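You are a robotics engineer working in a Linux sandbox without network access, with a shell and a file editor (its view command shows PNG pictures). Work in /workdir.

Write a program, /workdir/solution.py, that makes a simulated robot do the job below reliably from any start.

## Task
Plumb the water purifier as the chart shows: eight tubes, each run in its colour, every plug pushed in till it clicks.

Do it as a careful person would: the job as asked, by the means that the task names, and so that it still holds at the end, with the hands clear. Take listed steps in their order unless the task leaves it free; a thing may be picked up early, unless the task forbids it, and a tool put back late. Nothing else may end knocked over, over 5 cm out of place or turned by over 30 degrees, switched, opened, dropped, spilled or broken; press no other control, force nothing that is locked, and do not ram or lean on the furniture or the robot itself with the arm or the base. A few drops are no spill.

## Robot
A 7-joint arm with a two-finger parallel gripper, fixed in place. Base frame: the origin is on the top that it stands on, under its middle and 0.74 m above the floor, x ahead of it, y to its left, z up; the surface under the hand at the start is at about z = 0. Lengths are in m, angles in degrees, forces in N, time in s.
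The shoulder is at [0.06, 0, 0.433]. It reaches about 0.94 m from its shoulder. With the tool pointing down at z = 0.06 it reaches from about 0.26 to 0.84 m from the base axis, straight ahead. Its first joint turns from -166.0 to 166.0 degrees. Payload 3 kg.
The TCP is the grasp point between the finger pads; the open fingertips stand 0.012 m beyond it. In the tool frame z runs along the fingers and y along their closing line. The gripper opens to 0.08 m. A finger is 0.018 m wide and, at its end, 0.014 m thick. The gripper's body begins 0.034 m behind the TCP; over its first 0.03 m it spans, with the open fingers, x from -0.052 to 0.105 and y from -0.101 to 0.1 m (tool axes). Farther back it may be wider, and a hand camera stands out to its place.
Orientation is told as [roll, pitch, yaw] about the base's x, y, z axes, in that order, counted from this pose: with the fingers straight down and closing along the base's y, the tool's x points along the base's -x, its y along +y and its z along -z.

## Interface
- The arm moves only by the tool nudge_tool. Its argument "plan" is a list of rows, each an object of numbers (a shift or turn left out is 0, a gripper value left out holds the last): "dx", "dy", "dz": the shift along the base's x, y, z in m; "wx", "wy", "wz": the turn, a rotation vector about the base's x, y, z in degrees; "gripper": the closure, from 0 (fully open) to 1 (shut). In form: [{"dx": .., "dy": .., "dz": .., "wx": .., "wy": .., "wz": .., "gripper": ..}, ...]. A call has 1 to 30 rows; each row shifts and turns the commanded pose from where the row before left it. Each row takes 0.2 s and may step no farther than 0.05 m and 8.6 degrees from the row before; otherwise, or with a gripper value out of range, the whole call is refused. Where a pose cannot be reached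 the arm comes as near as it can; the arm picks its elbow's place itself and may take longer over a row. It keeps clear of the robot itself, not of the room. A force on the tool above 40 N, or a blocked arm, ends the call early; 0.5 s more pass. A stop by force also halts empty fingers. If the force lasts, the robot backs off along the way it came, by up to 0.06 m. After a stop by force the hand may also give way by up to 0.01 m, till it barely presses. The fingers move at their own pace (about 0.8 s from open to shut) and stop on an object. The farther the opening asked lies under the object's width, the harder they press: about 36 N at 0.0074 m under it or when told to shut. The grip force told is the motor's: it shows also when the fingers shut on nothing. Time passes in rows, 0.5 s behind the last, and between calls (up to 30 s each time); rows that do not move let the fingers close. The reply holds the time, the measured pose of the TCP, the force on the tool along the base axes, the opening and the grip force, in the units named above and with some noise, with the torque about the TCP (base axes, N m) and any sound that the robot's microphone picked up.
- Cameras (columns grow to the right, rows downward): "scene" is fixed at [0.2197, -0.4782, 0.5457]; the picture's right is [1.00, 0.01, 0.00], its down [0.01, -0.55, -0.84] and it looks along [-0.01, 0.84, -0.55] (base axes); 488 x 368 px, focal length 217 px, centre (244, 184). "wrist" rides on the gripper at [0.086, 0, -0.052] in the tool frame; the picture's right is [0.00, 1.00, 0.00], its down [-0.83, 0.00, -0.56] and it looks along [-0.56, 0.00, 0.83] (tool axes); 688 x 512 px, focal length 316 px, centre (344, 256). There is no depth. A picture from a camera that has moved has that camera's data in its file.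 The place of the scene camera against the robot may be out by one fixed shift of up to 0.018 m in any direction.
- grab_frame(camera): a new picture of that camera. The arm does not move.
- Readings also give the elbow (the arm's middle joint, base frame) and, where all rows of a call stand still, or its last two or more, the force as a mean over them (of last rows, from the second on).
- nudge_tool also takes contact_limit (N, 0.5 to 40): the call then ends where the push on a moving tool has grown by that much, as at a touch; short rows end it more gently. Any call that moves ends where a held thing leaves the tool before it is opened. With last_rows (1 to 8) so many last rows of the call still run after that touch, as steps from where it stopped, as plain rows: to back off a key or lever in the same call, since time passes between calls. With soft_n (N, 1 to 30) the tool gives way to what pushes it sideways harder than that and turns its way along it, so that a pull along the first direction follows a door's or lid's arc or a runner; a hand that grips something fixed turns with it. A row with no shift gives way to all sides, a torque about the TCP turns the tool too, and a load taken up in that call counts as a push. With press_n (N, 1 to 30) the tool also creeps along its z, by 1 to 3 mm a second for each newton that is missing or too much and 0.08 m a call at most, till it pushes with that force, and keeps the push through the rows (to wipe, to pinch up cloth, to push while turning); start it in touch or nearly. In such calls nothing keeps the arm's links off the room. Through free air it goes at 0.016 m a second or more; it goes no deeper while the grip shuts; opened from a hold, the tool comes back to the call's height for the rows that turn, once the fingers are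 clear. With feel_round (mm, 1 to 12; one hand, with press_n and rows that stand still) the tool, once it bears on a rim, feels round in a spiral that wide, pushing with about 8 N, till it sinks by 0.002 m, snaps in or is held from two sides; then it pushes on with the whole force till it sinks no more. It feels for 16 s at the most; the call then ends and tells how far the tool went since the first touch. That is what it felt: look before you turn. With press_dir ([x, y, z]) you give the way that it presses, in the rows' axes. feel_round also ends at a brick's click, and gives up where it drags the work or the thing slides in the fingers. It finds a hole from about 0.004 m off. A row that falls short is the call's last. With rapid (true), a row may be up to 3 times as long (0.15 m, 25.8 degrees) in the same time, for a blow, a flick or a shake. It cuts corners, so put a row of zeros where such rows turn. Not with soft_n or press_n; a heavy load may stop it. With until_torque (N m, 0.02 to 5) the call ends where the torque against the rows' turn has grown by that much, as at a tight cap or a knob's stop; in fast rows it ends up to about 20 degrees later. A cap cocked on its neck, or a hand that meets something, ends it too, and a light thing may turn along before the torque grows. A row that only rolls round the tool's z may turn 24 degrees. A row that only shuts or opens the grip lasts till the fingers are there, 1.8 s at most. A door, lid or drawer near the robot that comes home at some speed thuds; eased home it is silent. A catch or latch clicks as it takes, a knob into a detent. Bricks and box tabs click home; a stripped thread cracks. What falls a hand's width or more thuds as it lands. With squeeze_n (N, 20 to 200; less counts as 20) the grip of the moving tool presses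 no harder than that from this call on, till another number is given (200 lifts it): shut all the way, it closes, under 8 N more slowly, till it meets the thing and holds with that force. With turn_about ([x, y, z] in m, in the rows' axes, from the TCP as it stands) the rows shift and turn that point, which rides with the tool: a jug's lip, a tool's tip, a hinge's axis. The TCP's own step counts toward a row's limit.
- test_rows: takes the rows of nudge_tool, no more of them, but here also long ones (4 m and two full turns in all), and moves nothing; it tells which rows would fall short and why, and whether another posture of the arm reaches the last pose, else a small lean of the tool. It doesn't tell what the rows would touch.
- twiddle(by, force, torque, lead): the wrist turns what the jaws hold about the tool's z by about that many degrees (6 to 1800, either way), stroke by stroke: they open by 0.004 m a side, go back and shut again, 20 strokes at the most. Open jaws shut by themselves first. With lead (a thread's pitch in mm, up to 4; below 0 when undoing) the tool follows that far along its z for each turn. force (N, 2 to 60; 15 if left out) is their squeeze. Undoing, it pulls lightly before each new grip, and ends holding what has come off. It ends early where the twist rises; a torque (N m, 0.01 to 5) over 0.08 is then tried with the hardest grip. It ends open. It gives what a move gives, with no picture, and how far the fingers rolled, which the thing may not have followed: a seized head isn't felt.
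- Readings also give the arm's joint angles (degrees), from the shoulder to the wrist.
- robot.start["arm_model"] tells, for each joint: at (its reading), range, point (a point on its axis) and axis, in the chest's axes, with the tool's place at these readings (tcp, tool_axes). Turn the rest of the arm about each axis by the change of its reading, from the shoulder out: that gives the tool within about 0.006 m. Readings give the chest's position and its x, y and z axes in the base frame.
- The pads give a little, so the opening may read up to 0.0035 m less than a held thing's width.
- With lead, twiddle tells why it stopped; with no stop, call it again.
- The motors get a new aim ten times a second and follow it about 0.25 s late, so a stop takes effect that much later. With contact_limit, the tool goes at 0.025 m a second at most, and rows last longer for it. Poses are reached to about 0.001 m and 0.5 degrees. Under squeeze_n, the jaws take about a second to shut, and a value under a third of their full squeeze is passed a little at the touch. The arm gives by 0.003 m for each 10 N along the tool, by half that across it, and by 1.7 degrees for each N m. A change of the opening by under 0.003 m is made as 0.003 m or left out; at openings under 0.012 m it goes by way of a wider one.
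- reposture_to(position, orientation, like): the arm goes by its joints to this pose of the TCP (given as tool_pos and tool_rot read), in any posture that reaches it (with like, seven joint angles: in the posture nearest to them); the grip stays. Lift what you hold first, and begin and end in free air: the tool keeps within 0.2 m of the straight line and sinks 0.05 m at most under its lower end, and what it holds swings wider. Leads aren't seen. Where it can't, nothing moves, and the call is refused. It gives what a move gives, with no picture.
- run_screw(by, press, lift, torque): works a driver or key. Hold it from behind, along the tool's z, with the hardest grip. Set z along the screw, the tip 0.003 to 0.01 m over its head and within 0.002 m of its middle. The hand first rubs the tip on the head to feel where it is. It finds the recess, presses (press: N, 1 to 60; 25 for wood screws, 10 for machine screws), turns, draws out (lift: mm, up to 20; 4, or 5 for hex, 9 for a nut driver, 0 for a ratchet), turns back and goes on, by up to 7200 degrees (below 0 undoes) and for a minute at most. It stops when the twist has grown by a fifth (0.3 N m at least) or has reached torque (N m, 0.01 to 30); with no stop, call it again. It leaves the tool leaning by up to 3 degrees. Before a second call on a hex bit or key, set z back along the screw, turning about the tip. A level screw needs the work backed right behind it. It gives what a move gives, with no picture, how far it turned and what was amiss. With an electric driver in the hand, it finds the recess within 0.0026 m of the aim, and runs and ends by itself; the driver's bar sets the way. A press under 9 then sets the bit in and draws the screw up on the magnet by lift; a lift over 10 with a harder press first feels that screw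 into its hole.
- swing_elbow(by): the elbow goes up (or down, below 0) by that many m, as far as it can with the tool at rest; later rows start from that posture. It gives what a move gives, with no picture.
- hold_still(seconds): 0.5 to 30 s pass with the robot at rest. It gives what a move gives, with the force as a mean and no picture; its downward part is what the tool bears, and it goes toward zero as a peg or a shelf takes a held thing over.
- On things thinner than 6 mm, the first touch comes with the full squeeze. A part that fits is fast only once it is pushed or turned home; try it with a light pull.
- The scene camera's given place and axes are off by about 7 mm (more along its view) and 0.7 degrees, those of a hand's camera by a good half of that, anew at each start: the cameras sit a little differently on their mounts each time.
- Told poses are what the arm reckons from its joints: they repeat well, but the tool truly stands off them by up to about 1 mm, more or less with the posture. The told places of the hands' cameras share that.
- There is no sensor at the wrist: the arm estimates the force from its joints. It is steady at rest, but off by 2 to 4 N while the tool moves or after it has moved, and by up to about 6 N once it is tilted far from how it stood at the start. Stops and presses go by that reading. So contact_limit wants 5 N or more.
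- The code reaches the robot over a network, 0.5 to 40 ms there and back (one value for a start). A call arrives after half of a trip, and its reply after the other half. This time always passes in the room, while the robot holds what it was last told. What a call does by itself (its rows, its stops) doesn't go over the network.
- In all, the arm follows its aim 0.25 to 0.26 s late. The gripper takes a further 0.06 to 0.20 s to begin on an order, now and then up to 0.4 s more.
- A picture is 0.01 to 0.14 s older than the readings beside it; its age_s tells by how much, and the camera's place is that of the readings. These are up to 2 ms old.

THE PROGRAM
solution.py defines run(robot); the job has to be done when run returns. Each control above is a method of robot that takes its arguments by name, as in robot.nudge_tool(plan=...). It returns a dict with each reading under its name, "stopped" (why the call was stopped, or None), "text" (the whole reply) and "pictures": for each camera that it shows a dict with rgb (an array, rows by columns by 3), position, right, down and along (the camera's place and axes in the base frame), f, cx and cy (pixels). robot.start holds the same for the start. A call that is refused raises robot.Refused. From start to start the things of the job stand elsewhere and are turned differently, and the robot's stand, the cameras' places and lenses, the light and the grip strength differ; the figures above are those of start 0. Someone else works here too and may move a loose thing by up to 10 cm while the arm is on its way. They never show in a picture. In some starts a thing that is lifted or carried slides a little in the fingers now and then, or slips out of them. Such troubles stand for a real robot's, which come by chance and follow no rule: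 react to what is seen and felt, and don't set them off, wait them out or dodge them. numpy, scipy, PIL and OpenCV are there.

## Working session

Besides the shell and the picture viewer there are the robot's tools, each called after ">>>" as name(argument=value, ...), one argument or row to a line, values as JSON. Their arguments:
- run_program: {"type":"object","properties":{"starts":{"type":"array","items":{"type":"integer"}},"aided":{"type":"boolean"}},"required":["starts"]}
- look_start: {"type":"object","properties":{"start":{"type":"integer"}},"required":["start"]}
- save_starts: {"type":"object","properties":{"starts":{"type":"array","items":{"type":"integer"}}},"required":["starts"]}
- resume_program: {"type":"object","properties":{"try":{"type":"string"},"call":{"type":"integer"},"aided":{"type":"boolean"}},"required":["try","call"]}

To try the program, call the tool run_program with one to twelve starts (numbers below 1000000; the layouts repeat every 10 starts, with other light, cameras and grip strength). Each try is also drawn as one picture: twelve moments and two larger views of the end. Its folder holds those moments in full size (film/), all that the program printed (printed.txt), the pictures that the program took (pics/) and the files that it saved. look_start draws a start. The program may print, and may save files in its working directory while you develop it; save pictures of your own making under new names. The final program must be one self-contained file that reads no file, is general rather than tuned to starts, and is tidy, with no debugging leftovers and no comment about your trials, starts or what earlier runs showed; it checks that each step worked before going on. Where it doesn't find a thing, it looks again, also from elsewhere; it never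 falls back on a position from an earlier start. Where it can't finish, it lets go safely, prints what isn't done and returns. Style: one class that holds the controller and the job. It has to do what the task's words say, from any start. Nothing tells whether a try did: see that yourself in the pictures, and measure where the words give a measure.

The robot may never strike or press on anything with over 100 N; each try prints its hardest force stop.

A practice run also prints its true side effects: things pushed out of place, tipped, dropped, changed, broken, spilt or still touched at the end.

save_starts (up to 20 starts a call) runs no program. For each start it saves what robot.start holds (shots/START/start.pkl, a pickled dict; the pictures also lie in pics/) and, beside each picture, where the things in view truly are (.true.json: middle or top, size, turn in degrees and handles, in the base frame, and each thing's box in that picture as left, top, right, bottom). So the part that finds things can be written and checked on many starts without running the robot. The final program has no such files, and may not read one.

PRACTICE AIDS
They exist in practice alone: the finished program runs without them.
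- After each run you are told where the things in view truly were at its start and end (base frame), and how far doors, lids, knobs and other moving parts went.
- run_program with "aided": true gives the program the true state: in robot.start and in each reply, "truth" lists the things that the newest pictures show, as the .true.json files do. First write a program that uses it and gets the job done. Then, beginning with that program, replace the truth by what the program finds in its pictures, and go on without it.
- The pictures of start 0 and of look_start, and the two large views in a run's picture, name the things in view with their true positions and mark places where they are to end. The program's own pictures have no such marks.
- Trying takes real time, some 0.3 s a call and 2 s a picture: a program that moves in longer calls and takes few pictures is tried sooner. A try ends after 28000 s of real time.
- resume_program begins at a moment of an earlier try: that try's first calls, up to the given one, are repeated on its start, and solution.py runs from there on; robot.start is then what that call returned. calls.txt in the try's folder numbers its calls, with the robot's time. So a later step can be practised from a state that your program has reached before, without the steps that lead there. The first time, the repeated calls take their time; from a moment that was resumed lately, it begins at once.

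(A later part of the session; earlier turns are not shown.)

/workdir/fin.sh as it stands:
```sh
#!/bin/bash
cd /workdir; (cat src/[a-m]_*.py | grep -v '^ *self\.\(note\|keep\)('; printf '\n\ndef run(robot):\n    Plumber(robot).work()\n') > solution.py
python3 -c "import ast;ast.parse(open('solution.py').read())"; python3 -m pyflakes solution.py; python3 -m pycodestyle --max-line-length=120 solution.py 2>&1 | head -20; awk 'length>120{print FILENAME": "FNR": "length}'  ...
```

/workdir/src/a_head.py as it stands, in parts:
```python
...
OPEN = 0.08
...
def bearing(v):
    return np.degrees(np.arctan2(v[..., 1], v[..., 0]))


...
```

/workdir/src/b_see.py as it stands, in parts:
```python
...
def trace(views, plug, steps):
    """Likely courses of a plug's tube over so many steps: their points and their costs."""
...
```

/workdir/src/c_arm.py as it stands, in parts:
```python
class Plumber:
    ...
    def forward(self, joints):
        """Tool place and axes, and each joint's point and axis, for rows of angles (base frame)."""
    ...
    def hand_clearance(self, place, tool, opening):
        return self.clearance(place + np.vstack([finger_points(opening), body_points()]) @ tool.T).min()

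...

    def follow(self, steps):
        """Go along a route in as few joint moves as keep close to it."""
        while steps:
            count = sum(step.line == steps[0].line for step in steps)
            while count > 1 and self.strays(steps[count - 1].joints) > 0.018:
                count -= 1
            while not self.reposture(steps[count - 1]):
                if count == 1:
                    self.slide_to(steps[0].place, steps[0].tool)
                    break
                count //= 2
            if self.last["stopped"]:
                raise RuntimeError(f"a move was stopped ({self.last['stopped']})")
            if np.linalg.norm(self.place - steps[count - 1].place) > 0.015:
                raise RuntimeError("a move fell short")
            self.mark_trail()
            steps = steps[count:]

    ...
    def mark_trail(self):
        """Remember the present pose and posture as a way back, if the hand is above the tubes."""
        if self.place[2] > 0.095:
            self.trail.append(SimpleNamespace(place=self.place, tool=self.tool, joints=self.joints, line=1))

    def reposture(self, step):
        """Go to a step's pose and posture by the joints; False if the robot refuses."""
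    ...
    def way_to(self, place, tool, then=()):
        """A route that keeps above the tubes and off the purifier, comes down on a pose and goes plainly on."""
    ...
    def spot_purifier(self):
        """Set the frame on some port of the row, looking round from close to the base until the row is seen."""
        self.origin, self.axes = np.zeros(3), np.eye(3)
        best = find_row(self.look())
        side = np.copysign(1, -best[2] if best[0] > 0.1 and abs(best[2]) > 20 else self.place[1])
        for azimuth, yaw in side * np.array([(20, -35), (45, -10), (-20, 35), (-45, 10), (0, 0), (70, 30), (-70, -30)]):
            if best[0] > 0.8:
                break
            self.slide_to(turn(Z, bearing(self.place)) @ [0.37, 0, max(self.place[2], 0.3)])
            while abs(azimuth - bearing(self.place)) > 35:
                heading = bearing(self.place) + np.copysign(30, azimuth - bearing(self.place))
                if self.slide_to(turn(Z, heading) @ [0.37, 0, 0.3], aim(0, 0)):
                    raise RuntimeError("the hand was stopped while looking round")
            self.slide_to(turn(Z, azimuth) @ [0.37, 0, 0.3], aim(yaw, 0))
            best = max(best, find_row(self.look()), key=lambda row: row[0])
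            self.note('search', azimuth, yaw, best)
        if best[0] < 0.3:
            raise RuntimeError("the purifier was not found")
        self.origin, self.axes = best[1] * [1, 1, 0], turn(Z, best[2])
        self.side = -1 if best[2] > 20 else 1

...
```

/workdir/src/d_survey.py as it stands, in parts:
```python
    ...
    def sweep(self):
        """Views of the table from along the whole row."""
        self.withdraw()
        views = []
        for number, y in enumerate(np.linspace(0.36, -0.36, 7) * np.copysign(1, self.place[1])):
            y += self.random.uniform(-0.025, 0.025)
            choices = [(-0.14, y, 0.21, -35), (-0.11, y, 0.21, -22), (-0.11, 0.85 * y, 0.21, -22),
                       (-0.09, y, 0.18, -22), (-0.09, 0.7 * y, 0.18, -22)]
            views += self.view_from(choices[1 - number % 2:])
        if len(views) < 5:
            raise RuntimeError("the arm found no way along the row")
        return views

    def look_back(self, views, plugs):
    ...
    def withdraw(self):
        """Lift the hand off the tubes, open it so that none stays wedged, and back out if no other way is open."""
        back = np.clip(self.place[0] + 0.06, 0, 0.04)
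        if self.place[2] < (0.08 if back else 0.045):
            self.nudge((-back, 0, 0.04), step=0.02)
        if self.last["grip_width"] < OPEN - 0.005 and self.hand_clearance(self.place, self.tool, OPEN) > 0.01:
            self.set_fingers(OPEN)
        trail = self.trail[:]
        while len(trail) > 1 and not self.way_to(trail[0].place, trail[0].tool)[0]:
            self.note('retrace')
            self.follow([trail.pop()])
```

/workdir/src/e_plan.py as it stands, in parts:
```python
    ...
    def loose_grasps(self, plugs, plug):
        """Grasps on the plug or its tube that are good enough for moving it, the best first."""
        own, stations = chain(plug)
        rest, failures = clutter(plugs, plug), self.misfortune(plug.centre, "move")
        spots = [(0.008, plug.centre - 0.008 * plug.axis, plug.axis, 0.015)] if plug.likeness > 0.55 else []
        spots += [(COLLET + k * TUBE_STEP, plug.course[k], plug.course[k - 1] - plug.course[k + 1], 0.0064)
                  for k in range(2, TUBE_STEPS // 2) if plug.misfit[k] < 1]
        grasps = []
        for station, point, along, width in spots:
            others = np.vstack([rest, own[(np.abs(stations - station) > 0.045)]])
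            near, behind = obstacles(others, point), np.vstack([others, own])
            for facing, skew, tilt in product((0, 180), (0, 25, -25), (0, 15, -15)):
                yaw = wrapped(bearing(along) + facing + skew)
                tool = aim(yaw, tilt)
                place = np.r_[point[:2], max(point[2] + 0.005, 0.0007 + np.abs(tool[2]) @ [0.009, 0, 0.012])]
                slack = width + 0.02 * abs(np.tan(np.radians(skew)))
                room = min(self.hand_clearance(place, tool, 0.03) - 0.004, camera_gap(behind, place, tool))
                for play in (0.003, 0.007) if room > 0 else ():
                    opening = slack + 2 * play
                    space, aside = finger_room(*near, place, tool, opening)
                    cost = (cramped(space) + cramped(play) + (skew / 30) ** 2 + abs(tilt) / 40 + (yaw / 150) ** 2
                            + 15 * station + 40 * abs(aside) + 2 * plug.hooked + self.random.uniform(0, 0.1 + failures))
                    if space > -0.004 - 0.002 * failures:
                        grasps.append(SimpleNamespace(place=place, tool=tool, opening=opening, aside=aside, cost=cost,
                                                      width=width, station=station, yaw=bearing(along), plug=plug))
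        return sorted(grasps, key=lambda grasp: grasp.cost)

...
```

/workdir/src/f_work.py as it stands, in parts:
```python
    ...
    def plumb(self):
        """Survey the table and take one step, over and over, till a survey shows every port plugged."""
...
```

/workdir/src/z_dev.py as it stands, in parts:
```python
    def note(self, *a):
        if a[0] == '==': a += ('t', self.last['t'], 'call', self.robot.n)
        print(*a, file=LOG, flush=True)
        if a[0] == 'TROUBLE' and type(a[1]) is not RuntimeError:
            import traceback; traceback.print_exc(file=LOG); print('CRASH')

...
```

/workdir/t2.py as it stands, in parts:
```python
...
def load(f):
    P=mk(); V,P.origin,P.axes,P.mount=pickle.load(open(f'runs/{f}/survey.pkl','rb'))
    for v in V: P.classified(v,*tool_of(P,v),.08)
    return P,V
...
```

```bash
cd /workdir && python3 lg.py '041_start14[04578]' 0:99 x | cut -c1-260; python3 lg.py '041_start15*' 0:99 x | cut -c1-260
```

```text
##### 041_start140 steps 21 refused 0
37 blu-15 PARK blu -69,-254,8,-13° st8 g0.2 to -290,60 0.8 0.38 1
blu-15 blu=12 blu-11 blu=14 350 blu-13 PARK yel -112,-114,8,-36° st8 g0.3 to -290,125 0.6 0.38 1
blu-13 474 blu=9 @-111,-118,8,54° L S18,-7,2 e no(-1.1,10.9,-9.6) OK
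537 bla-10 PARK bla -73,-12,11,-41° st62 g1.1 to -290,-25 0.5 0.35 1
bla-10 670 bla=7 @-59,0,8,36° L S19,-8,0 x e OK
728 yel-8 PARK red -118,158,8,-27° st8 g0.2 to -290,-25 0.6 0.38 1
786 yel-8 PARK yel -59,72,8,-13° st8 g0.4 to -70,255 0.1 0.38 1
yel-8 923 yel=4 @-57,103,8,33° L S18,-9,0 e no(-0.9,10.6,-10.8) OK
yel-3 yel=6 yel-5 yel=1 red-2 red=0 
##### 041_start144 steps 23 refused 0
47 blu-15 PARK blu -139,-207,8,-38° st8 g0.2 to -70,-115 0.6 0.38 1
93 blu-12 @-47,-344,7,-1° H S19,-8,1 e no(-0.1,10.5,-11.2) OK
blu=15 208 blu-11 @-71,-120,7,-3° H S18,-9,1 e no(-1.0,10.3,-10.1) OK
blu=14 331 blu-13 PARK red -132,159,8,-19° st44 g0.7 to -290,195 0.6 0.36 1
389 blu-13 PARK red -290,193,8,-2° st8 g0.2 to -290,205 0.6 0.38 1
437 blu-13 PARK red -320,100,10,-30° st8 g0.4 to -290,370 0.6 0.38 1
496 blu-13 PARK yel -118,12,8,-9° st80 g1.2 to -290,50 0.6 0.34 1
558 blu-13 PARK yel -155,-55,8,-16° st44 g1.1 to -290,-5 0.5 0.36 1
621 blu-13 PARK blu -79,158,8,57° st44 g0.9 to -70,155 0.2 0.36 1
676 blu-13 @-79,88,7,-10° H S20,-6,6 e no(-5.4,10.1,-3.7) OK
blu=9 811 bla-10 @-65,-53,7,-11° A08 L S19,-9,1 e OK
bla=7 922 yel-8 @-291,47,8,-3° H S18,-8,1 x e OK
yel=4 1056 yel-6 @-152,308,7,21° H S20,-7,4 e no(-2.6,12.4,-6.6) OK
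1130 yel=3 @-85,218,8,48° L S20,-7,4 e no(-2.0,11.5,-8.1) OK
yel-5 yel=1 red-2 red=0 
##### 041_start145 steps 23 refused 76
blu-15 104 blu=12 c3 PARK blu -84,-262,8,27° st179 g2.9 to -270,-285 0.5 0.28 1
blu=12 228 blu-11 @-282,-242,9,20° H S20,-8,3 e no(-1.3,12.1,-8.3) OK
blu=14 357 blu-13 PARK bla -68,-27,8,16° st8 g0.2 to -270,75 0.6 0.38 1
411 blu-13 PARK yel -132,-92,8,-10° st8 g0.1 to -270,-75 0.6 0.38 1
blu-13 blu=9 bla-10 bla=7 yel-8 yel=4 844 yel-6 PARK red -129,158,9,-20° st8 g0.3 to -270,125 0.6 0.38 1
yel-6 yel=3 yel-5 yel=1 red-2 1257 red=0 @-62,386,8,35° |T something was under the hand
1294 red=0 @-61,387,8,35° |T something was under the hand
1333 red=0 MOVE -61,387,8,35° st44 g1.4 to -60,454 0 0.5 1
red=0 
##### 041_start147 steps 21 refused 4
39 blu-15 PARK blu -55,-231,9,-6° st8 g0.2 to -290,45 0.7 0.38 1
blu-15 148 blu=12 @-23,-295,8,9° L S20,-9,1 x e OK
blu-11 blu=14 329 blu-13 PARK yel -107,-149,8,-9° st44 g0.7 to -290,45 0.5 0.36 1
392 blu-13 PARK bla -104,-17,8,50° st44 g1.0 to -290,365 0.8 0.36 1
blu-13 blu=9 582 bla-10 PARK yel -46,24,8,3° st8 g0.5 to -70,190 1.6 0.38 1
bla-10 bla=7 769 yel-8 PARK red -121,110,8,2° st8 g0.1 to -290,270 0.5 0.38 1
825 yel-8 @-312,-44,8,-20° H S20,-9,0 x e OK
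yel=4 965 yel-6 @-69,192,8,3° g0.54/0/22 A08 H S20,-8,1 e OK
yel=3 yel-5 yel=1 red-2 red=0 
##### 041_start148 steps 26 refused 0
45 blu-15 PARK blu -96,-312,9,-7° st8 g0.1 to -290,25 1 0.38 1
blu-15 169 blu=12 @-99,-226,9,50° g3.02/-30/25 L S23,-11,-4 S24,-11,-5 e OK
226 blu-11 PARK bla -183,-162,8,157° st116 g3.9 to -70,-90 1.2 0.32 0.5 A16
286 blu-11 PARK bla -161,26,13,76° st125 g2.3 to -100,-25 1 0.31 1
344 blu-11 PARK bla -125,-105,8,-33° st8 g0.2 to -100,-25 1.6 0.38 1
398 blu-14 PARK yel -45,-135,8,31° st53 g0.9 to -290,345 2.9 0.35 1
blu-14 539 blu=11 @-74,-175,8,36° A08 L S19,-8,0 e OK
593 blu-13 PARK bla -98,-28,9,-6° st8 g0.1 to -270,-45 0.5 0.38 1
656 blu-13 PARK blu -103,253,8,-25° st71 g2.1 to -70,-15 0.1 0.34 1
blu-13 blu=9 845 bla-10 PARK yel -69,38,8,9° st8 g0.2 to -70,320 0.3 0.38 1
bla-10 bla=7 1037 yel-8 PARK red -112,130,8,-4° st8 g0.2 to -270,90 0.6 0.38 1
yel-8 yel=4 yel-3 yel=6 yel-5 yel=1 red-2 1521 red=0 MOVE -69,396,8,41° st62 g1.5 to -150,314 0 0.4 1
1558 red=0 @-172,387,9,70° Lr15 S20,-8,0 e no(-0.4,11.1,-11.3) OK

##### 041_start150 steps 22 refused 2
49 blu-15 PARK blu -57,-208,8,-12° st8 g0.2 to -290,125 0.8 0.38 1
104 blu-15 @-42,-369,8,11° H S20,-9,2 e no(-0.6,11.6,-9.3) OK
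174 blu=12 @-42,-251,8,26° L S19,-19,-5 S21,-19,-5 e no(11.6,22.8,-7.5) no(6.8,24.3,-0.6) no(6.6,24.9,-0.1) |T the plug did not click
238 blu=12 @-31,-226,8,26° L S19,-6,6 e no(-6.1,9.8,-4.2) OK
blu-11 blu=14 430 blu-13 PARK yel -110,-114,8,-35° st8 g0.2 to -290,125 0.6 0.38 1
blu-13 559 blu=9 @-101,-116,8,53° L S18,-8,4 e no(-5.2,10.2,-7.3) OK
621 bla-10 PARK bla -90,-31,8,-26° st62 g1.4 to -290,-100 0.6 0.35 1
679 bla-10 PARK yel -70,25,8,-13° st8 g0.2 to -270,390 0.8 0.38 1
735 bla-10 @-290,-101,8,-1° H S18,-8,2 e no(-1.4,10.7,-13.1) OK
812 bla=7 @-61,7,8,38° L S18,-8,1 e no(-0.3,10.2,-10.9) OK
876 yel-8 PARK red -117,156,8,-27° st8 g0.2 to -290,-25 0.9 0.38 1
yel-8 yel=4 yel-6 yel=3 1204 yel-5 @-267,392,9,1° H S19,-8,2 e no(-0.1,12.2,-8.7) OK
1277 yel=1 @-92,268,8,44° L S20,-8,4 e no(-3.0,11.5,-7.7) OK
red-2 red=0 
##### 041_start152 steps 25 refused 0
41 blu-12 c7 PARK blu -94,-355,8,-73° st161 g2.6 to -290,205 0.9 0.29 1
104 blu-15 @-279,179,9,11° H S19,-7,5 e no(-4.5,10.5,-6.5) OK
184 blu=12 @-36,-258,8,26° L S19,-8,3 e no(-2.0,12.2,-10.3) OK
236 blu-11 PARK blu -21,-184,8,-33° st107 g1.7 to -290,130 0.9 0.32 1
296 blu-11 @-295,203,8,6° H S18,-7,6 e no(-6.7,8.9,-3.5) OK
blu=14 427 blu-13 PARK yel -162,256,8,1° st98 g1.6 to -290,140 0.6 0.33 1
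476 blu-13 PARK yel -158,-152,8,-19° st8 g0.2 to -290,-90 0.5 0.38 1
blu-13 609 blu=9 @-87,-118,8,48° L S19,-8,3 e no(-1.6,11.0,-7.3) OK
672 bla-10 @-67,-59,8,-16° g0.64/0/22 A16 L S21,-8,1 e OK
bla=7 782 yel-8 PARK red -68,124,8,-24° st8 g0.2 to -70,310 0 0.38 1
834 yel-8 PARK yel -114,92,8,2° st134 g2.2 to -70,255 0.1 0.31 1
yel-8 yel=4 1005 yel-3 @-73,268,9,9° H S19,-7,4 e no(-3.3,11.5,-9.3) OK
yel=6 1129 yel-5 PARK red -69,313,8,4° st8 g0.2 to -100,330 0 0.38 1 |T it slipped out of the fingers
1162 yel-5 PARK red -66,319,8,5° st8 g0.5 to -270,260 0 0.38 1
1224 yel-5 @-289,-88,8,3° H S19,-7,5 e no(-3.9,11.2,-7.2) OK
1304 yel=1 @-74,259,8,37° g0.56/0/22 A08 L S20,-9,1 e OK
1362 red-2 @-269,264,8,3° H S19,-9,6 e no(-5.3,10.9,-6.1) OK
1430 red=0 MOVE -73,396,9,43° st89 g1.4 to -150,304 0 0.4 1
1469 red=0 @-171,381,9,58° Lr15 S20,-8,2 e no(-2.4,9.2,-12.7) OK

##### 041_start154 steps 23 refused 0
39 blu-15 PARK blu -169,-245,8,-37° st8 g0.3 to -70,-190 0.6 0.38 1
blu-15 blu=12 201 blu-14 @-71,-188,9,4° A08 H S21,-9,1 e OK
blu=11 315 blu-13 PARK red -133,160,8,-19° st44 g0.7 to -290,205 0.4 0.36 1
371 blu-13 PARK yel -116,13,8,-8° st53 g1.7 to -100,-480 0.8 0.35 1
427 blu-13 PARK blu -82,147,8,66° st71 g1.3 to -70,165 0.2 0.34 1
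479 blu-13 PARK yel -155,-54,8,-16° st44 g1.1 to -290,45 0.5 0.36 1
537 blu-13 PARK red -296,137,8,-11° st8 g0.2 to -290,370 0.4 0.38 1
594 blu-13 @-86,89,8,-15° H S20,-8,-0 x e OK
669 blu=9 @-84,-120,8,44° L S21,-9,0 x e OK
731 bla-10 PARK bla -79,-13,8,5° st62 g1.1 to -70,-10 0.1 0.35 1
bla-10 bla=7 yel-8 yel=4 yel-6 yel=3 yel-5 yel=1 red-2 red=0 
##### 041_start158 steps 25 refused 1
55 blu-15 PARK bla -123,-90,8,20° st8 g0.2 to -100,-70 0.5 0.38 1
107 blu-15 PARK bla -100,-67,9,9° st8 g0.1 to -290,-120 0.5 0.38 1
168 blu-12 PARK blu -111,-251,8,-53° st116 g2.8 to -70,-80 0.2 0.32 1
blu-12 blu=15 blu-11 blu=14 460 blu-13 PARK yel -43,-136,8,-3° st44 g0.7 to -290,105 1.1 0.36 1
520 blu-13 PARK blu -105,252,8,-27° st143 g2.2 to -100,-5 0.2 0.3 1
573 blu-13 @-96,-42,9,8° H S21,-8,3 e no(-0.4,11.5,-8.6) OK
blu=9 bla-10 bla=7 830 yel-8 PARK red -113,127,7,-5° st8 g0.1 to -270,-90 0.7 0.38 1
891 yel-8 @-73,42,8,-2° g0.64/0/22 A16 L S20,-8,-0 e OK
944 yel=4 @-51,95,8,32° L S21,-7,18 S20,-7,18 x x x x x S20,-6,18 x x x x x |T the plug did not find the hole
yel=4 1118 yel-6 @-204,198,7,-16° H S21,-8,3 e no(-0.7,11.9,-7.9) OK
yel=3 yel-5 yel=1 1367 red-2 @-270,-89,8,3° H S21,-8,3 e no(-0.7,10.4,-8.1) OK
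1441 red=0 MOVE -54,380,7,32° st107 g1.7 to -150,314 0 0.4 1
1480 red=0 MOVE -50,292,10,-13° st80 g1.3 to -120,384 40 0.8 1
red=0 
```

```bash
cd /workdir && mkdir -p runs/041x_start142 && head -200 runs/041_start142/trace.txt > runs/041x_start142/trace.txt && cp runs/041_start142/survey_*.pkl runs/041x_start142/ && python3 tr.py 041x_start142 105 176 j | cut -c1-230; grep -n "trail" src/*.py
```

```text
106 like[105 61 -66 117 75 69 -11] > [-317.6 128. 154. ] [ 56. -11. 6.] F[ 2. -1. 0.] [103 57 -63 117 72 66 -11]
107 like[112 65 -63 120 79 55 -40] > [-335.4 124.7 119.9] [87. 0. -0.] F[ 1. -1. 1.] [110 61 -59 120 75 51 -39]
108 like[108 69 -56 116 84 52 -41] > [-335. 124.5 64.2] [87. 0. 0.] F[ 1. -2. 2.] [105 66 -53 116 80 48 -41]
109 [0. 0. 0.] g0.84 > [-335. 124.5 64.3] [87. 0. 0.] F[ 1. -1. 2.] [105 66 -53 116 80 48 -41]
110 [ -0. -0.2 -20.2] > [-334.6 124.2 43.7] [87. -0. 0.] F[ 2. -1. 4.] [104 67 -51 115 82 46 -41]
111 [ -0.4 0.1 -29.6] cl7 > [-334.9 124.3 14.8] [87. -0. 0.] F[ 0. -1. 2.] [102 71 -49 112 84 46 -42]
112 [0. 0. 0.] g1.00 > [-334.9 124.3 14.8] [87. -0. 0.] F[ 0. -1. 2.] [102 71 -49 112 84 46 -42]
113 [-0.1 -0. 39.3] cl12 > [-336.2 124.2 54.1] [87. -0. 0.] F[ 1. -1. -2.] [105 67 -52 116 81 47 -41]
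114 [ 1.2 10.1 31.8] cl12 > [-334.5 134.4 86. ] [99. -0. 0.] F[ 0. -2. -2.] [105 63 -55 116 76 48 -51]
115 [-0.5 9.9 31.8] cl12 > [-335. 144.2 118.1] [111. -0. 0.] F[ 1. -1. -1.] [106 60 -57 116 72 50 -61]
116 [ 0. 10. 31.5] cl12 > [-335.1 154.4 149.2] [123. -0. 0.] F[ 1. -3. -2.] [106 58 -60 116 68 52 -70]
117 [ 0.1 9.9 32.2] cl12 > [-334.9 164.5 181. ] [134. -0. -0.] F[ 0. -0. -2.] [107 55 -62 115 64 54 -80]
118 like[104 50 -58 116 58 50 -78] > [-335.3 164.3 181.5] [134. -0. -0.] F[ 2. -1. -2.] [105 52 -60 116 60 51 -78]
119 [ 0.3 0. 19.2] cl12 > [-334.8 164.2 200.3] [146. 0. 0.] F[ 2. -1. -2.] [105 48 -60 116 57 51 -89]
120 [-0.2 0.1 19.6] cl12 > [-334.9 164.4 221.4] [159. -0. 0.] F[ 1. -0. -2.] [106 45 -61 117 53 52 -99]
121 [-0.1 -0.1 17.8] cl12 > [-334.8 164.5 238.3] [170. -0. 0.] F[ 2. -1. -1.] [ 106 42 -62 117 49 51 -109]
122 [-0.2 -0.3 20.2] cl12 > [-335.3 164.2 258.3] [-178. 0. 0.] F[ 1. -2. -2.] [ 106 39 -62 117 45 52 -119]
123 [56.9 0.1 0.2] cl12 > [-278.3 164.3 258.3] [-178. 0. 0.] F[-1. -1. -0.] [ 101 39 -63 117 45 52 -124]
124 [56.5 -0. 0.2] cl12 > [-221.7 164.6 259. ] [-177. -0. 0.] F[-1. -2. -2.] [ 94 40 -62 116 45 53 -130]
125 [56.5 -0.3 -0.5] cl12 > [-165.4 163.8 257.6] [-178. -0. -0.] F[-1. 0. 1.] [ 88 41 -62 114 46 54 -135]
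126 [56.8 0.5 0.9] cl12 > [-108.3 164.3 258.5] [-178. -0. -0.] F[-0. -2. -0.] [ 80 43 -60 110 46 55 -140]
127 like[ 71 35 -49 111 34 50 -133] > [-108.1 164.4 258.5] [-178. -0. -0.] F[ 1. -2. -0.] [ 68 33 -45 112 31 48 -131]
128 [56.1 -0.1 -0. ] cl12 > [-52.5 164.3 258.1] [-178. -12. 0.] F[-1. -2. 1.] [ 69 37 -49 111 24 41 -128]
129 like[ 64 34 -43 112 18 39 -124] > [-51.7 164.6 258.3] [-178. -12. 0.] F[ 0. -2. -1.] [ 61 33 -40 112 15 39 -122]
130 [ -0.3 -57.1 0.2] cl12 > [-52.1 107.3 259. ] [-178. -24. -0.] F[0. 1. 0.] [ 76 29 -54 128 2 25 -111]
131 like[ 71 26 -49 127 -6 26 -105] > [-52. 107.4 258.3] [-178. -24. 0.] F[ 1. -2. -0.] [ 69 25 -47 127 -10 26 -103]
132 like[ 61 23 -40 127 -18 27 -97] > [-52.4 107.8 258.3] [-178. -24. 0.] F[-1. -2. -0.] [ 64 23 -42 127 -16 27 -98]
133 [ 0.4 -57.1 0.2] cl12 > [-51.5 50. 258.6] [-178. -36. -0.] F[0. 0. 0.] [ 84 24 -63 139 -38 20 -77]
134 [ -0.5 -56.1 -0.1] cl12 > [-52.3 -6. 258.1] [-178. -48. -0.] F[-0. -1. 1.] [103 36 -82 148 -51 12 -59]
135 [ 0.3 -56.9 0.4] cl12 > [-52.2 -62.3 259.4] [-178. -48. 0.] F[ 0. -1. 0.] [110 39 -91 157 -55 6 -57]
136 [ 0.3 -57.4 -0.9] cl12 > [ -51.8 -119.5 258.2] [-178. -48. 0.] F[-0. -1. -0.] [ 116 32 -103 161 -88 10 -34]
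137 [ -0.2 -56.9 0.3] cl12 > [ -52.3 -176.6 257.6] [-177. -48. 0.] F[ 0. -1. 0.] [ 120 34 -112 165 -108 7 -19]
138 [ 0.3 -56.6 0.9] cl12 > [ -51.8 -233.7 258.9] [-178. -36. 0.] F[ 1. -0. 0.] [ 118 30 -126 167 -121 -3 -20]
139 like[ 114 30 -120 163 -134 -5 -4] > [ -51.9 -233.8 258.6] [-178. -36. -0.] F[-0. -0. 0.] [ 115 30 -120 164 -134 -5 -4]
140 [ -0.1 -56.2 -0.1] cl12 > [ -52.2 -289.5 258.3] [-178. -36. 0.] F[-0. -1. 1.] [ 124 28 -139 168 -148 -1 -2]
141 [-39.8 -0.5 -31.6] cl12 > [ -92.4 -289.6 226.6] [-177. -24. 0.] F[ 2. -1. 1.] [ 123 21 -142 171 -133 -5 -22]
142 [-12.9 34.4 -39.2] cl12 > [-101.6 -263.2 196.5] [-178. -15. -0.] F[ 1. -3. 0.] [ 93 14 -112 168 -118 -8 -36]
143 [-17.1 42.8 -48.4] cl12 > [-118.7 -220.4 148.5] [-178. -24. -0.] F[ 1. -3. 2.] [ 61 14 -57 162 -134 9 2]
144 [-13.3 34.8 -39.7] cl12 > [-132.5 -185.1 108.2] [-178. -36. -0.] F[-0. -3. 1.] [ 64 26 -41 159 -124 21 14]
145 like[ 45 20 -26 161 -121 28 5] > [-132.2 -185.9 108.8] [-177. -36. 0.] F[-0. -2. 0.] [ 43 20 -24 161 -121 29 5]
146 like[ 31 18 -13 161 -120 32 2] > [-132.3 -186.1 108.7] [-177. -36. 0.] F[ 1. -3. 0.] [ 30 18 -12 162 -121 32 2]
147 [ 0.3 0.5 -58.7] cl12 > [-131.4 -185.8 49.8] [-178. -12. -0.] F[ 0. -1. 2.] [ 10 33 -6 146 -143 9 11]
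148 like[ 3 33 -1 148 -137 12 2] > [-131.9 -186.1 50. ] [-178. -12. 0.] F[ 1. -1. -0.] [ 1 33 1 148 -136 13 0]
149 like[ -9 33 9 149 -131 17 -8] > [-132.2 -185.3 49.8] [-178. -12. 0.] F[-0. -0. -0.] [ -10 33 9 149 -131 16 -8]
150 [ 0.2 -0.3 -29.8] cl7 > [-131.3 -185.6 19.8] [-177. -0. -0.] F[1. 0. 2.] [ -12 42 5 141 -131 4 -14]
151 [0. 0. 0.] g0.65 > [-131.7 -185.8 19.8] [-177. -0. -0.] F[ 1. -0. 2.] [ -12 42 5 141 -131 4 -14]
152 [ 0. 0. 40.] > [-131.7 -185.7 60.1] [-177. -0. -0.] F[ 1. 0. -2.] [ -6 34 -1 145 -126 -1 -18]
153 [0. 0. 0.] g0.00 > [-131.6 -185.9 60. ] [-177. -0. -0.] F[ 0. -0. 1.] [ -5 34 -1 145 -125 -1 -18]
154 like[ 30 18 -12 162 -121 32 2] > [-132.4 -186.8 108.6] [-177. -36. 0.] F[ 0. -2. -1.] [ 28 18 -11 162 -121 33 2]
155 like[ 43 20 -24 161 -121 29 5] > [-132.3 -186.5 108.6] [-177. -36. 0.] F[-0. -2. 1.] [ 40 19 -21 161 -121 30 4]
156 like[ 64 26 -41 159 -124 21 14] > [-133. -185.1 108.4] [-178. -36. -0.] F[-0. -1. 0.] [ 62 25 -40 159 -124 21 13]
157 like[ 61 14 -57 162 -134 9 2] > [-118.2 -220.4 148.4] [-178. -24. -0.] F[-0. -0. 0.] [ 58 13 -55 163 -133 9 1]
159 [ 16.6 -42.7 48.1] > [-102. -263. 196.5] [-178. -15. -0.] F[ 1. -2. -1.] [ 87 13 -100 163 -139 -8 -10]
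161 [ 9.6 -26.5 30.1] > [ -96.6 -277.4 212.4] [-178. -20. 0.] F[ 1. -0. -1.] [ 108 16 -120 165 -146 -7 -2]
162 [0. 0. 0.] g0.01 > [ -96.7 -277.5 212.4] [-178. -20. 0.] F[ 1. -0. -1.] [ 108 16 -120 165 -146 -7 -2]
163 like[ 87 13 -100 163 -139 -8 -10] > [-102.2 -263.2 196.4] [-178. -15. -0.] F[ 2. -2. 1.] [ 87 13 -101 163 -139 -8 -9]
164 like[ 58 13 -55 163 -133 9 1] > [-118.4 -220.8 148.5] [-178. -24. 0.] F[ 1. -3. 1.] [ 58 13 -55 163 -132 9 -1]
165 like[ 62 25 -40 159 -124 21 13] > [-133.1 -184.6 108.6] [-178. -36. -0.] F[-1. -3. 1.] [ 62 24 -39 159 -123 22 12]
166 like[ 40 19 -21 161 -121 30 4] > [-132.3 -186.5 108.4] [-178. -36. 0.] F[-0. -1. -1.] [ 38 19 -19 161 -121 30 4]
167 like[ 28 18 -11 162 -121 33 2] > [-132.3 -186.5 108.3] [-177. -36. 0.] F[-0. -3. 0.] [ 27 18 -9 162 -121 33 1]
168 like[ 30 18 -12 162 -121 32 2] > [-132.3 -186.5 108.3] [-178. -36. 0.] F[-0. -3. 0.] [ 27 18 -10 162 -121 33 1]
169 like[ 43 20 -24 161 -121 29 5] > [-132.3 -186.3 108.4] [-178. -36. 0.] F[-1. -2. -1.] [ 39 19 -21 161 -121 30 4]
170 like[ 64 26 -41 159 -124 21 14] > [-132.3 -185. 107.9] [-178. -36. -0.] F[ 0. -3. -1.] [ 62 25 -40 159 -124 21 13]
171 like[ 61 14 -57 162 -134 9 2] > [-118.8 -220.4 148.4] [-177. -24. -0.] F[ 0. -1. -0.] [ 58 13 -55 163 -133 10 0]
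173 [ 17.2 -42.7 48.1] > [-101.5 -263.2 196.1] [-178. -15. -0.] F[ 1. -0. -0.] [ 86 13 -100 163 -139 -8 -9]
175 [ 9.2 -26.3 30.5] > [ -95.8 -278.4 214.4] [-178. -20. 0.] F[ 1. 0. -0.] [ 109 17 -121 166 -146 -7 -2]
176 [0. 0. 0.] g0.01 > [ -95.8 -278.2 214.4] [-178. -20. 0.] F[ 1. -0. -1.] [ 109 17 -121 165 -146 -7 -2]
src/b_see.py:152:        if ("trail", colour) not in view.maps:
src/b_see.py:155:            maps["trail", colour] = -np.log(0.12 + cv2.GaussianBlur(likeness, (0, 0), 2.5))
src/b_see.py:156:        misfit = sample(view, view.maps["trail", colour], points)
src/c_arm.py:20:        self.trail = []
src/c_arm.py:230:            self.mark_trail()
src/c_arm.py:240:            self.mark_trail()
src/c_arm.py:246:    def mark_trail(self):
src/c_arm.py:249:            self.trail.append(SimpleNamespace(place=self.place, tool=self.tool, joints=self.joints, line=1))
src/c_arm.py:370:        self.origin, self.trail = self.origin - self.axes @ (seen[0] * PITCH * Y), []
src/d_survey.py:77:        self.trail = self.trail[-1:]
src/d_survey.py:91:        trail = self.trail[:]
src/d_survey.py:92:        while len(trail) > 1 and not self.way_to(trail[0].place, trail[0].tool)[0]:
src/d_survey.py:94:            self.follow([trail.pop()])
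```

```bash
cd /workdir && grep -c retrace runs/04[1]_start1*/log.txt runs/03[4-7]_start*/log.txt 2>/dev/null | grep -v ':0'; python3 -c "
import pickle;s=pickle.load(open('shots/2/start.pkl','rb'));print(s['arm_model']['range'])"; head -12 runs/041_start142/trace.txt | cut -c1-60 >/dev/null; grep -E "^(158|159|160|161|162) " runs/041x_start142/trace.txt | cut -c1-900
```

```text
runs/041_start142/log.txt:25682
runs/036_start101/log.txt:2
runs/036_start102/log.txt:5
runs/036_start106/log.txt:1
runs/036_start108/log.txt:2
runs/036_start109/log.txt:1
[[-164.0, 164.0], [-99.0, 99.0], [-164.0, 164.0], [6.0, 174.0], [-164.0, 164.0], [-33.0, 179.0], [-209.0, 119.0]]
159 nudge_tool {'plan': (2, {'dx': -0.009199999999999962, 'dy': -0.02099999999999998, 'dz': 0.024049999999999995, 'wx': 3.0818407733316504, 'wy': 3.4153385368185343, 'wz': -0.16622102825442073})} => ['t: 285.8', 'tool_pos: [0.3142, -0.0363, 0.1959]', 'tool_rot: [-0.2, 14.8, 137.4]', 'force: [-0.7, -1.7, -1.2]', 'grip_width: 0.0792', 'finger_force: 0.0', 'joint angles: [86.9, 13.1, -100.3, 162.9, -139.0, -8.5, -9.7]', "joints allow a turn about the tool's z of: [40.0, -230.0]"]
161 nudge_tool {'plan': (2, {'dx': -0.005949999999999971, 'dy': -0.012799999999999978, 'dz': 0.015049999999999989, 'wx': -3.2796319441900774, 'wy': -3.3695624306340037, 'wz': 0.04964816922437646})} => ['t: 286.8', 'tool_pos: [0.3079, -0.0503, 0.2118]', 'tool_rot: [0.0, 19.9, 137.4]', 'force: [0.5, -1.2, -1.0]', 'grip_width: 0.0792', 'finger_force: 0.1', 'joint angles: [107.6, 16.2, -120.3, 165.3, -145.9, -6.9, -2.2]', "out of reach, approached as far as the arm can: row 2 (row 2: the arm would meet the robot's body; short by 0.019 m and 4.0 degrees)", "joints allow a turn about the tool's z of: [160.0, -230.0]"]
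162 nudge_tool {'plan': (1, {'dx': 0.0, 'dy': 0.0, 'dz': 0.0, 'wx': 0.0, 'wy': 0.0, 'wz': 0.0, 'gripper': 0.009999999999999898})} => ['t: 287.5', 'tool_pos: [0.3078, -0.0503, 0.2118]', 'tool_rot: [0.0, 19.8, 137.4]', 'force: [0.6, -1.0, -0.9]', 'mean force: [0.33, -1.18, -1.01]', 'grip_width: 0.0792', 'finger_force: 0.0', 'joint angles: [107.5, 16.3, -120.2, 165.3, -145.9, -6.9, -2.3]', "joints allow a turn about the tool's z of: [160.0, -230.0]"]
```

```bash
cd /workdir && grep -n "while " src/[a-f]*.py && python3 - <<'E'
def sub(f,a,b):
    s=open(f).read(); assert s.count(a)==1,(f,a,s.count(a)); open(f,'w').write(s.replace(a,b))
sub('src/d_survey.py','''        trail = self.trail[:]
        while len(trail) > 1 and not self.way_to(trail[0].place, trail[0].tool)[0]:
            self.note('retrace')
            self.follow([trail.pop()])
''','''        while len(self.trail) > 1 and not (self.swept and self.way_to(self.trail[0].place, self.trail[0].tool)[0]):
            step = self.trail.pop()
            self.note('retrace', self.swings_clear(step.joints))
            if self.swings_clear(step.joints) and self.reposture(step) and self.last["stopped"]:
                raise RuntimeError("the way back was blocked")
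''')
sub('src/d_survey.py','''        """Lift the hand off the tubes, open it so that none stays wedged, and back out if no other way is open."""
''','''        """Lift the hand off the tubes and open it, so that none of them stays wedged between the fingers.

        If no other way is open, or the last sweep broke off, the arm then goes back the way that it came.
        """
''')
sub('src/d_survey.py','''        self.withdraw()
        views = []
''','''        self.withdraw()
        views, self.swept = [], False
''')
sub('src/d_survey.py','''            raise RuntimeError("the arm found no way along the row")
''','''            raise RuntimeError("the arm found no way along the row")
        self.swept = True
''')
sub('src/c_arm.py','''        self.trail = []
''','''        self.trail = []
        self.swept = True
''')
sub('src/c_arm.py','''    def follow(self, steps):
''','''    def swings_clear(self, joints):
        """Whether the hand keeps above the tubes and off the purifier when the joints run evenly to a posture."""
        places, tools, _, _ = self.forward(np.linspace(self.joints, joints, 20))
        places, tools = (places - self.origin) @ self.axes, self.axes.T @ tools
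        rooms = [self.hand_clearance(place, tool, OPEN) for place, tool in zip(places, tools)]
        return min(rooms) > min(0.005, rooms[0] - 0.002) and places[:, 2].min() > min(0.07, places[0, 2] - 0.005)

    def follow(self, steps):
''')
sub('src/c_arm.py','''            while abs(azimuth - bearing(self.place)) > 35:
                heading = bearing(self.place) + np.copysign(30, azimuth - bearing(self.place))
''','''            way = np.copysign(1, azimuth - bearing(self.place))
            for heading in np.arange(bearing(self.place) + 30 * way, azimuth - 5 * way, 30 * way):
''')
E
python3 - <<'E'
from dv import *
import ast
d='runs/041_start142'; st=pickle.load(open(d+'/survey_0105.pkl','rb'))[1]; T=[]
for l in open('runs/041x_start142/trace.txt'):
    n=int(l.split()[0])
    if 104<=n<=150:
        D={x.split(':')[0]:x.split(':',1)[1] for x in ast.literal_eval(l.split('=>')[1].strip()) if ':' in x}
        L={k:ast.literal_eval(D[k].strip()) for k in ('tool_pos','tool_rot','joint angles')}
        if L['tool_pos'][2]>.095: T.append(L)
open('x5.py','w').write(f'''
def resume(P):
    now=P.last
    for L in {T!r}:
        P.last=L; P.mark_trail()
    P.last=now; P.plumb()
''')
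E
python3 mkx.py 041_start142 105 2 x5.py
```

```text
src/a_head.py:47:SHOWING = np.array([-0.012, 0, -0.003])          # from a port to the tip of a held plug while it is measured
src/b_see.py:311:    while apart.min() < 0.002:
src/c_arm.py:205:        while steps[0].parent is not start:
src/c_arm.py:217:        while steps:
src/c_arm.py:219:            while count > 1 and self.strays(steps[count - 1].joints) > 0.018:
src/c_arm.py:221:            while not self.reposture(steps[count - 1]):
src/c_arm.py:311:            while abs(azimuth - bearing(self.place)) > 35:
src/c_arm.py:314:                    raise RuntimeError("the hand was stopped while looking round")
src/d_survey.py:92:        while len(trail) > 1 and not self.way_to(trail[0].place, trail[0].tool)[0]:
/workdir/runs/041_start142/survey_0105.pkl
```

>>> resume_program(
  try="041_start142",
  call=153,
)

```text
start 142: the program ran to its end; ended at 480 s after 131 calls; force stops 0; side effects: none; picture: runs/042_start142/film.png
truly, at the start (base frame, m): red tube middle [0.59, 0.333, 0.004]; stem plug middle [0.657, 0.23, 0.008], turned -159.0 degrees; stem plug middle [0.612, 0.213, 0.008], turned -158.0 degrees; yellow tube middle [0.568, 0.471, 0.004]; stem plug middle [0.652, 0.386, 0.014], turned -145.0 degrees; stem plug middle [0.639, 0.373, 0.008], turned -135.0 degrees; yellow tube middle [0.463, 0.295, 0.006]; stem plug middle [0.571, 0.251, 0.011], turned 75.0 degrees; stem plug middle [0.557, 0.222, 0.008], turned 47.0 degrees; yellow tube middle [0.324, 0.2, 0.004]; stem plug middle [0.397, 0.102, 0.008], turned -155.0 degrees; stem plug middle [0.354, 0.081, 0.008], turned -155.0 degrees; black tube middle [0.449, 0.2, 0.004]; stem plug middle [0.526, 0.104, 0.008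], turned -154.0 degrees; stem plug middle [0.483, 0.082, 0.008], turned -151.0 degrees; blue tube middle [0.663, 0.428, 0.004]
truly, at the end (base frame, m): yellow tube middle [0.568, 0.471, 0.005]; yellow tube middle [0.324, 0.2, 0.004]; stem plug middle [0.522, 0.101, 0.008], turned -155.0 degrees; stem plug middle [0.483, 0.082, 0.008], turned -151.0 degrees; blue tube middle [0.282, -0.045, 0.025]; stem plug middle [0.314, -0.172, 0.04], turned 45.0 degrees; stem plug middle [0.416, -0.07, 0.04], turned 45.0 degrees
END 2 480.0 39
```

```bash
cd /workdir; d=$(ls -d runs/042*); uniq -c $d/log.txt | cut -c1-170 | head -50; python3 tr.py '042*' 106 125 j | cut -c1-170
```

```text
      5 retrace True
      1 refused 111 [  93.   14. -112.  168. -118.   -8.  -36.] [ 0.314 -0.037  0.196] [ -0.  15. 137.]
      1 retrace True
      1 refused 112 [ 123.   21. -142.  171. -133.   -5.  -22.] [ 0.302 -0.062  0.226] [  0.  24. 138.]
     20 retrace True
      1 == blue -> 12 found 16 cert 123 like 0.94 t 335.6 call 148
      1 relook [-0.074 -0.18   0.008  2.206  2.294] [-0.2  0.1 -1.1  0.2 -2.6] 0.95
      1 grasp 2.11 0.0369 skew -30 tilt 22
      1 down [-0.1 -0.3  0.4] False aside 0
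      1 bring 0 top 0.38
      1 sight [ 0.2 -0.1 -0.1] [1.  0.7 0.5] [20.9 -0.6 -7.4  0.7  1.7] [0.8 0.  1.  0. ] diff [ 3.2 -0.6  1.   0.7  1.9]
      1 enter 0 1.7 8.4 [-3.8 -2.7  0.5]
      1 push True 1.5 16.2 [-35.3  -4.7   3.4] False
      1 == blue => 15 found 16 cert 136 like 0.96 t 433.3 call 209
      1 relook [ -0.023  -0.356   0.008 350.605   1.343] [-0.3 -0.2  0.4 -0.6 -0.3] 0.94
      1 grasp 0.0 0.031 skew 0 tilt 22
      1 down [ 0.1  0.  -0.3] False aside 0
      1 bring 0 top 0.1
      1 sight [ 1.1  0.1 -0.1] [1.  0.6] [19.2 -0.4 -7.8 -0.1  0.7] [0.8 0.  1.  0. ] diff [ 1.4 -0.4 -0.5 -0.1 -0.6]
      1 enter 0 0.7 8.0 [-4.7 -2.1  0. ]
      1 push True 0.6 18.8 [-29.   -1.8  -2.6] FalseTraceback (most recent call last):
  File "/workdir/tr.py", line 14, in <module>
    else: s='like'+str(np.round(arg['like']).astype(int))
                                ~~~^^^^^^^^
KeyError: 'like'
```

```bash
cd /workdir && sed -n 305,322p src/b_see.py && python3 - <<'E'
def sub(f,a,b):
    s=open(f).read(); assert s.count(a)==1,(f,a,s.count(a)); open(f,'w').write(s.replace(a,b))
sub('src/e_plan.py','''                            + 15 * station + 40 * abs(aside) + 2 * plug.hooked + self.random.uniform(0, 0.1 + failures))
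''','''                            + facing / 400 + 15 * station + 40 * abs(aside) + 2 * plug.hooked
                            + self.random.uniform(0, 0.1 + failures))
''')
E
./fin.sh 2>/dev/null; diff old/final_038.py solution.py; OMP_NUM_THREADS=1 timeout 400 python3 t37.py 5,45,.4,-.39 9,0,.4,.11 2,-45,.35,.46
```

```text
    """Above 0 if the plug's tube lies on the other's, below 0 if under it, and 0 if they do not cross."""
    line, other_line = centre_line(plug), centre_line(other)
    apart = cdist(line[0][:, :2], other_line[0][:, :2]) - 0.003 * np.add.outer(line[1], other_line[1])
    if other is plug.mate:
        apart = apart[:200, :200]
    votes = 0
    while apart.min() < 0.002:
        at, other_at = np.unravel_index(apart.argmin(), apart.shape)
        higher = line[0][at, 2] - other_line[0][other_at, 2]
        votes += interruption(views, other_line, other_at) - interruption(views, line, at) + 30 * higher
        apart[max(at - 25, 0):at + 25, max(other_at - 25, 0):other_at + 25] = 1
    return votes


# ---------------------------------------------------------------- the plug in the hand

def spokes_at(degrees):
    """Directions round the x axis, counted from straight up."""
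python3.13: No module named pycodestyle
1693 solution.py
730a731
>         self.swept = True
924a926,932
>     def swings_clear(self, joints):
>         """Whether the hand keeps above the tubes and off the purifier when the joints run evenly to a posture."""
>         places, tools, _, _ = self.forward(np.linspace(self.joints, joints, 20))
>         places, tools = (places - self.origin) @ self.axes, self.axes.T @ tools
>         rooms = [self.hand_clearance(place, tool, OPEN) for place, tool in zip(places, tools)]
>         return min(rooms) > min(0.005, rooms[0] - 0.002) and places[:, 2].min() > min(0.07, places[0, 2] - 0.005)
> 
1021,1022c1029,1030
<             while abs(azimuth - bearing(self.place)) > 35:
<                 heading = bearing(self.place) + np.copysign(30, azimuth - bearing(self.place))
---
>             way = np.copysign(1, azimuth - bearing(self.place))
>             for heading in np.arange(bearing(self.place) + 30 * way, azimuth - 5 * way, 30 * way):
1138c1146
<         views = []
---
>         views, self.swept = [], False
1145a1154
>         self.swept = True
1185c1194,1197
<         """Lift the hand clear of the tubes, and go back the way that it came if no other way is open."""
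---
>         """Lift the hand off the tubes and open it, so that none of them stays wedged between the fingers.
> 
>         If no other way is open, or the last sweep broke off, the arm then goes back the way that it came.
>         """
1189,1191c1201,1206
<         trail = self.trail[:]
<         while len(trail) > 1 and not self.way_to(trail[0].place, trail[0].tool)[0]:
<             self.follow([trail.pop()])
---
>         if self.last["grip_width"] < OPEN - 0.005 and self.hand_clearance(self.place, self.tool, OPEN) > 0.01:
>             self.set_fingers(OPEN)
>         while len(self.trail) > 1 and not (self.swept and self.way_to(self.trail[0].place, self.trail[0].tool)[0]):
>             step = self.trail.pop()
>             if self.swings_clear(step.joints) and self.reposture(step) and self.last["stopped"]:
>                 raise RuntimeError("the way back was blocked")
1273c1288,1289
<                             + 15 * station + 40 * abs(aside) + 2 * plug.hooked + self.random.uniform(0, 0.1 + failures))
---
>                             + facing / 400 + 15 * station + 40 * abs(aside) + 2 * plug.hooked
>                             + self.random.uniform(0, 0.1 + failures))
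1384a1401,1405
>     def off_base(self, spot, distance):
>         """A spot on the table, moved straight away from the robot's base if it is nearer to it than that."""
>         out = spot + (self.origin @ self.axes)[:2]
>         return spot + unit(out) * max(0, distance - np.linalg.norm(out))
> 
1392c1413,1414
<         rise_y, drop_y = place[1] - 0.04 * side, landing - side * hang
---
>         at_back = place[0] < -0.2
>         lift = np.r_[place[0] if at_back else np.clip(place[0], -0.13, -0.065), place[1] - 0.04 * side]
1394,1395c1416,1417
<             top, drop_x = top * shrink, goal[0] + ahead
<             rise_x = ahead + (place[0] if place[0] < -0.2 else -0.06)
---
>             top, drop_x, drop_y = top * shrink, goal[0] + ahead, landing - side * hang
>             rise_x, rise_y = self.off_base(lift, 0.4 + ahead) if at_back else (ahead - 0.06, lift[1])
1398c1420
<                      (np.r_[np.clip(place[0], rise_x - ahead - 0.07, -0.065), rise_y, 0.2 * shrink], half),
---
>                      (np.r_[self.off_base(lift, 0.32 + ahead) if at_back else lift, 0.2 * shrink], half),
1405c1427
<                 poses.insert(3, (corner, poses[2 if rise_x < drop_x else 3][1]))
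---
>                 yield poses[:3] + [(corner, poses[2 if rise_x < drop_x else 3][1])] + poses[3:]
1457c1479,1480
<         """Lay down whatever is in the hand, away from the face, and open the fingers."""
---
>         """Lay down whatever is in the hand, or slacken a tube that has caught on it, and part the fingers."""
>         lower = self.place - np.clip(self.place[2] - 0.08, 0, 0.09) * Z
1460a1484,1485
>         elif self.last["stopped"] and self.place[2] > 0.1 and self.hand_clearance(lower, self.tool, OPEN) > 0.01:
>             self.slide_to(lower, contact_limit=7)
5,45,.4,-.39 err 0.000 15 12 14 11 13 9 10 7 8 4 6' 3 5h0.1 1 2h0.1 0'' clear -0.005 30s
9,0,.4,.11 err 0.000 15 12 14 11 13 9 10' 7 8 4 6 3 5h0.1 1 2 0 clear -0.005 27s
2,-45,.35,.46 err 0.000 15 12' 14 11 13 9 10 7 8 4 6h0.1' 3 5' 1 2 0:nopick clear -0.005 30s
```

```bash
cd /workdir && cp solution.py old/final_043.py && cp -r src old/src_r43 && grep -n "self.note\|self.keep\|MAX_STEPS" solution.py
```

```text
48:MAX_STEPS, PATIENCE = 90, 20                     # steps in all, and on one run before the others get their turn
1671:        for _ in range(MAX_STEPS):
```

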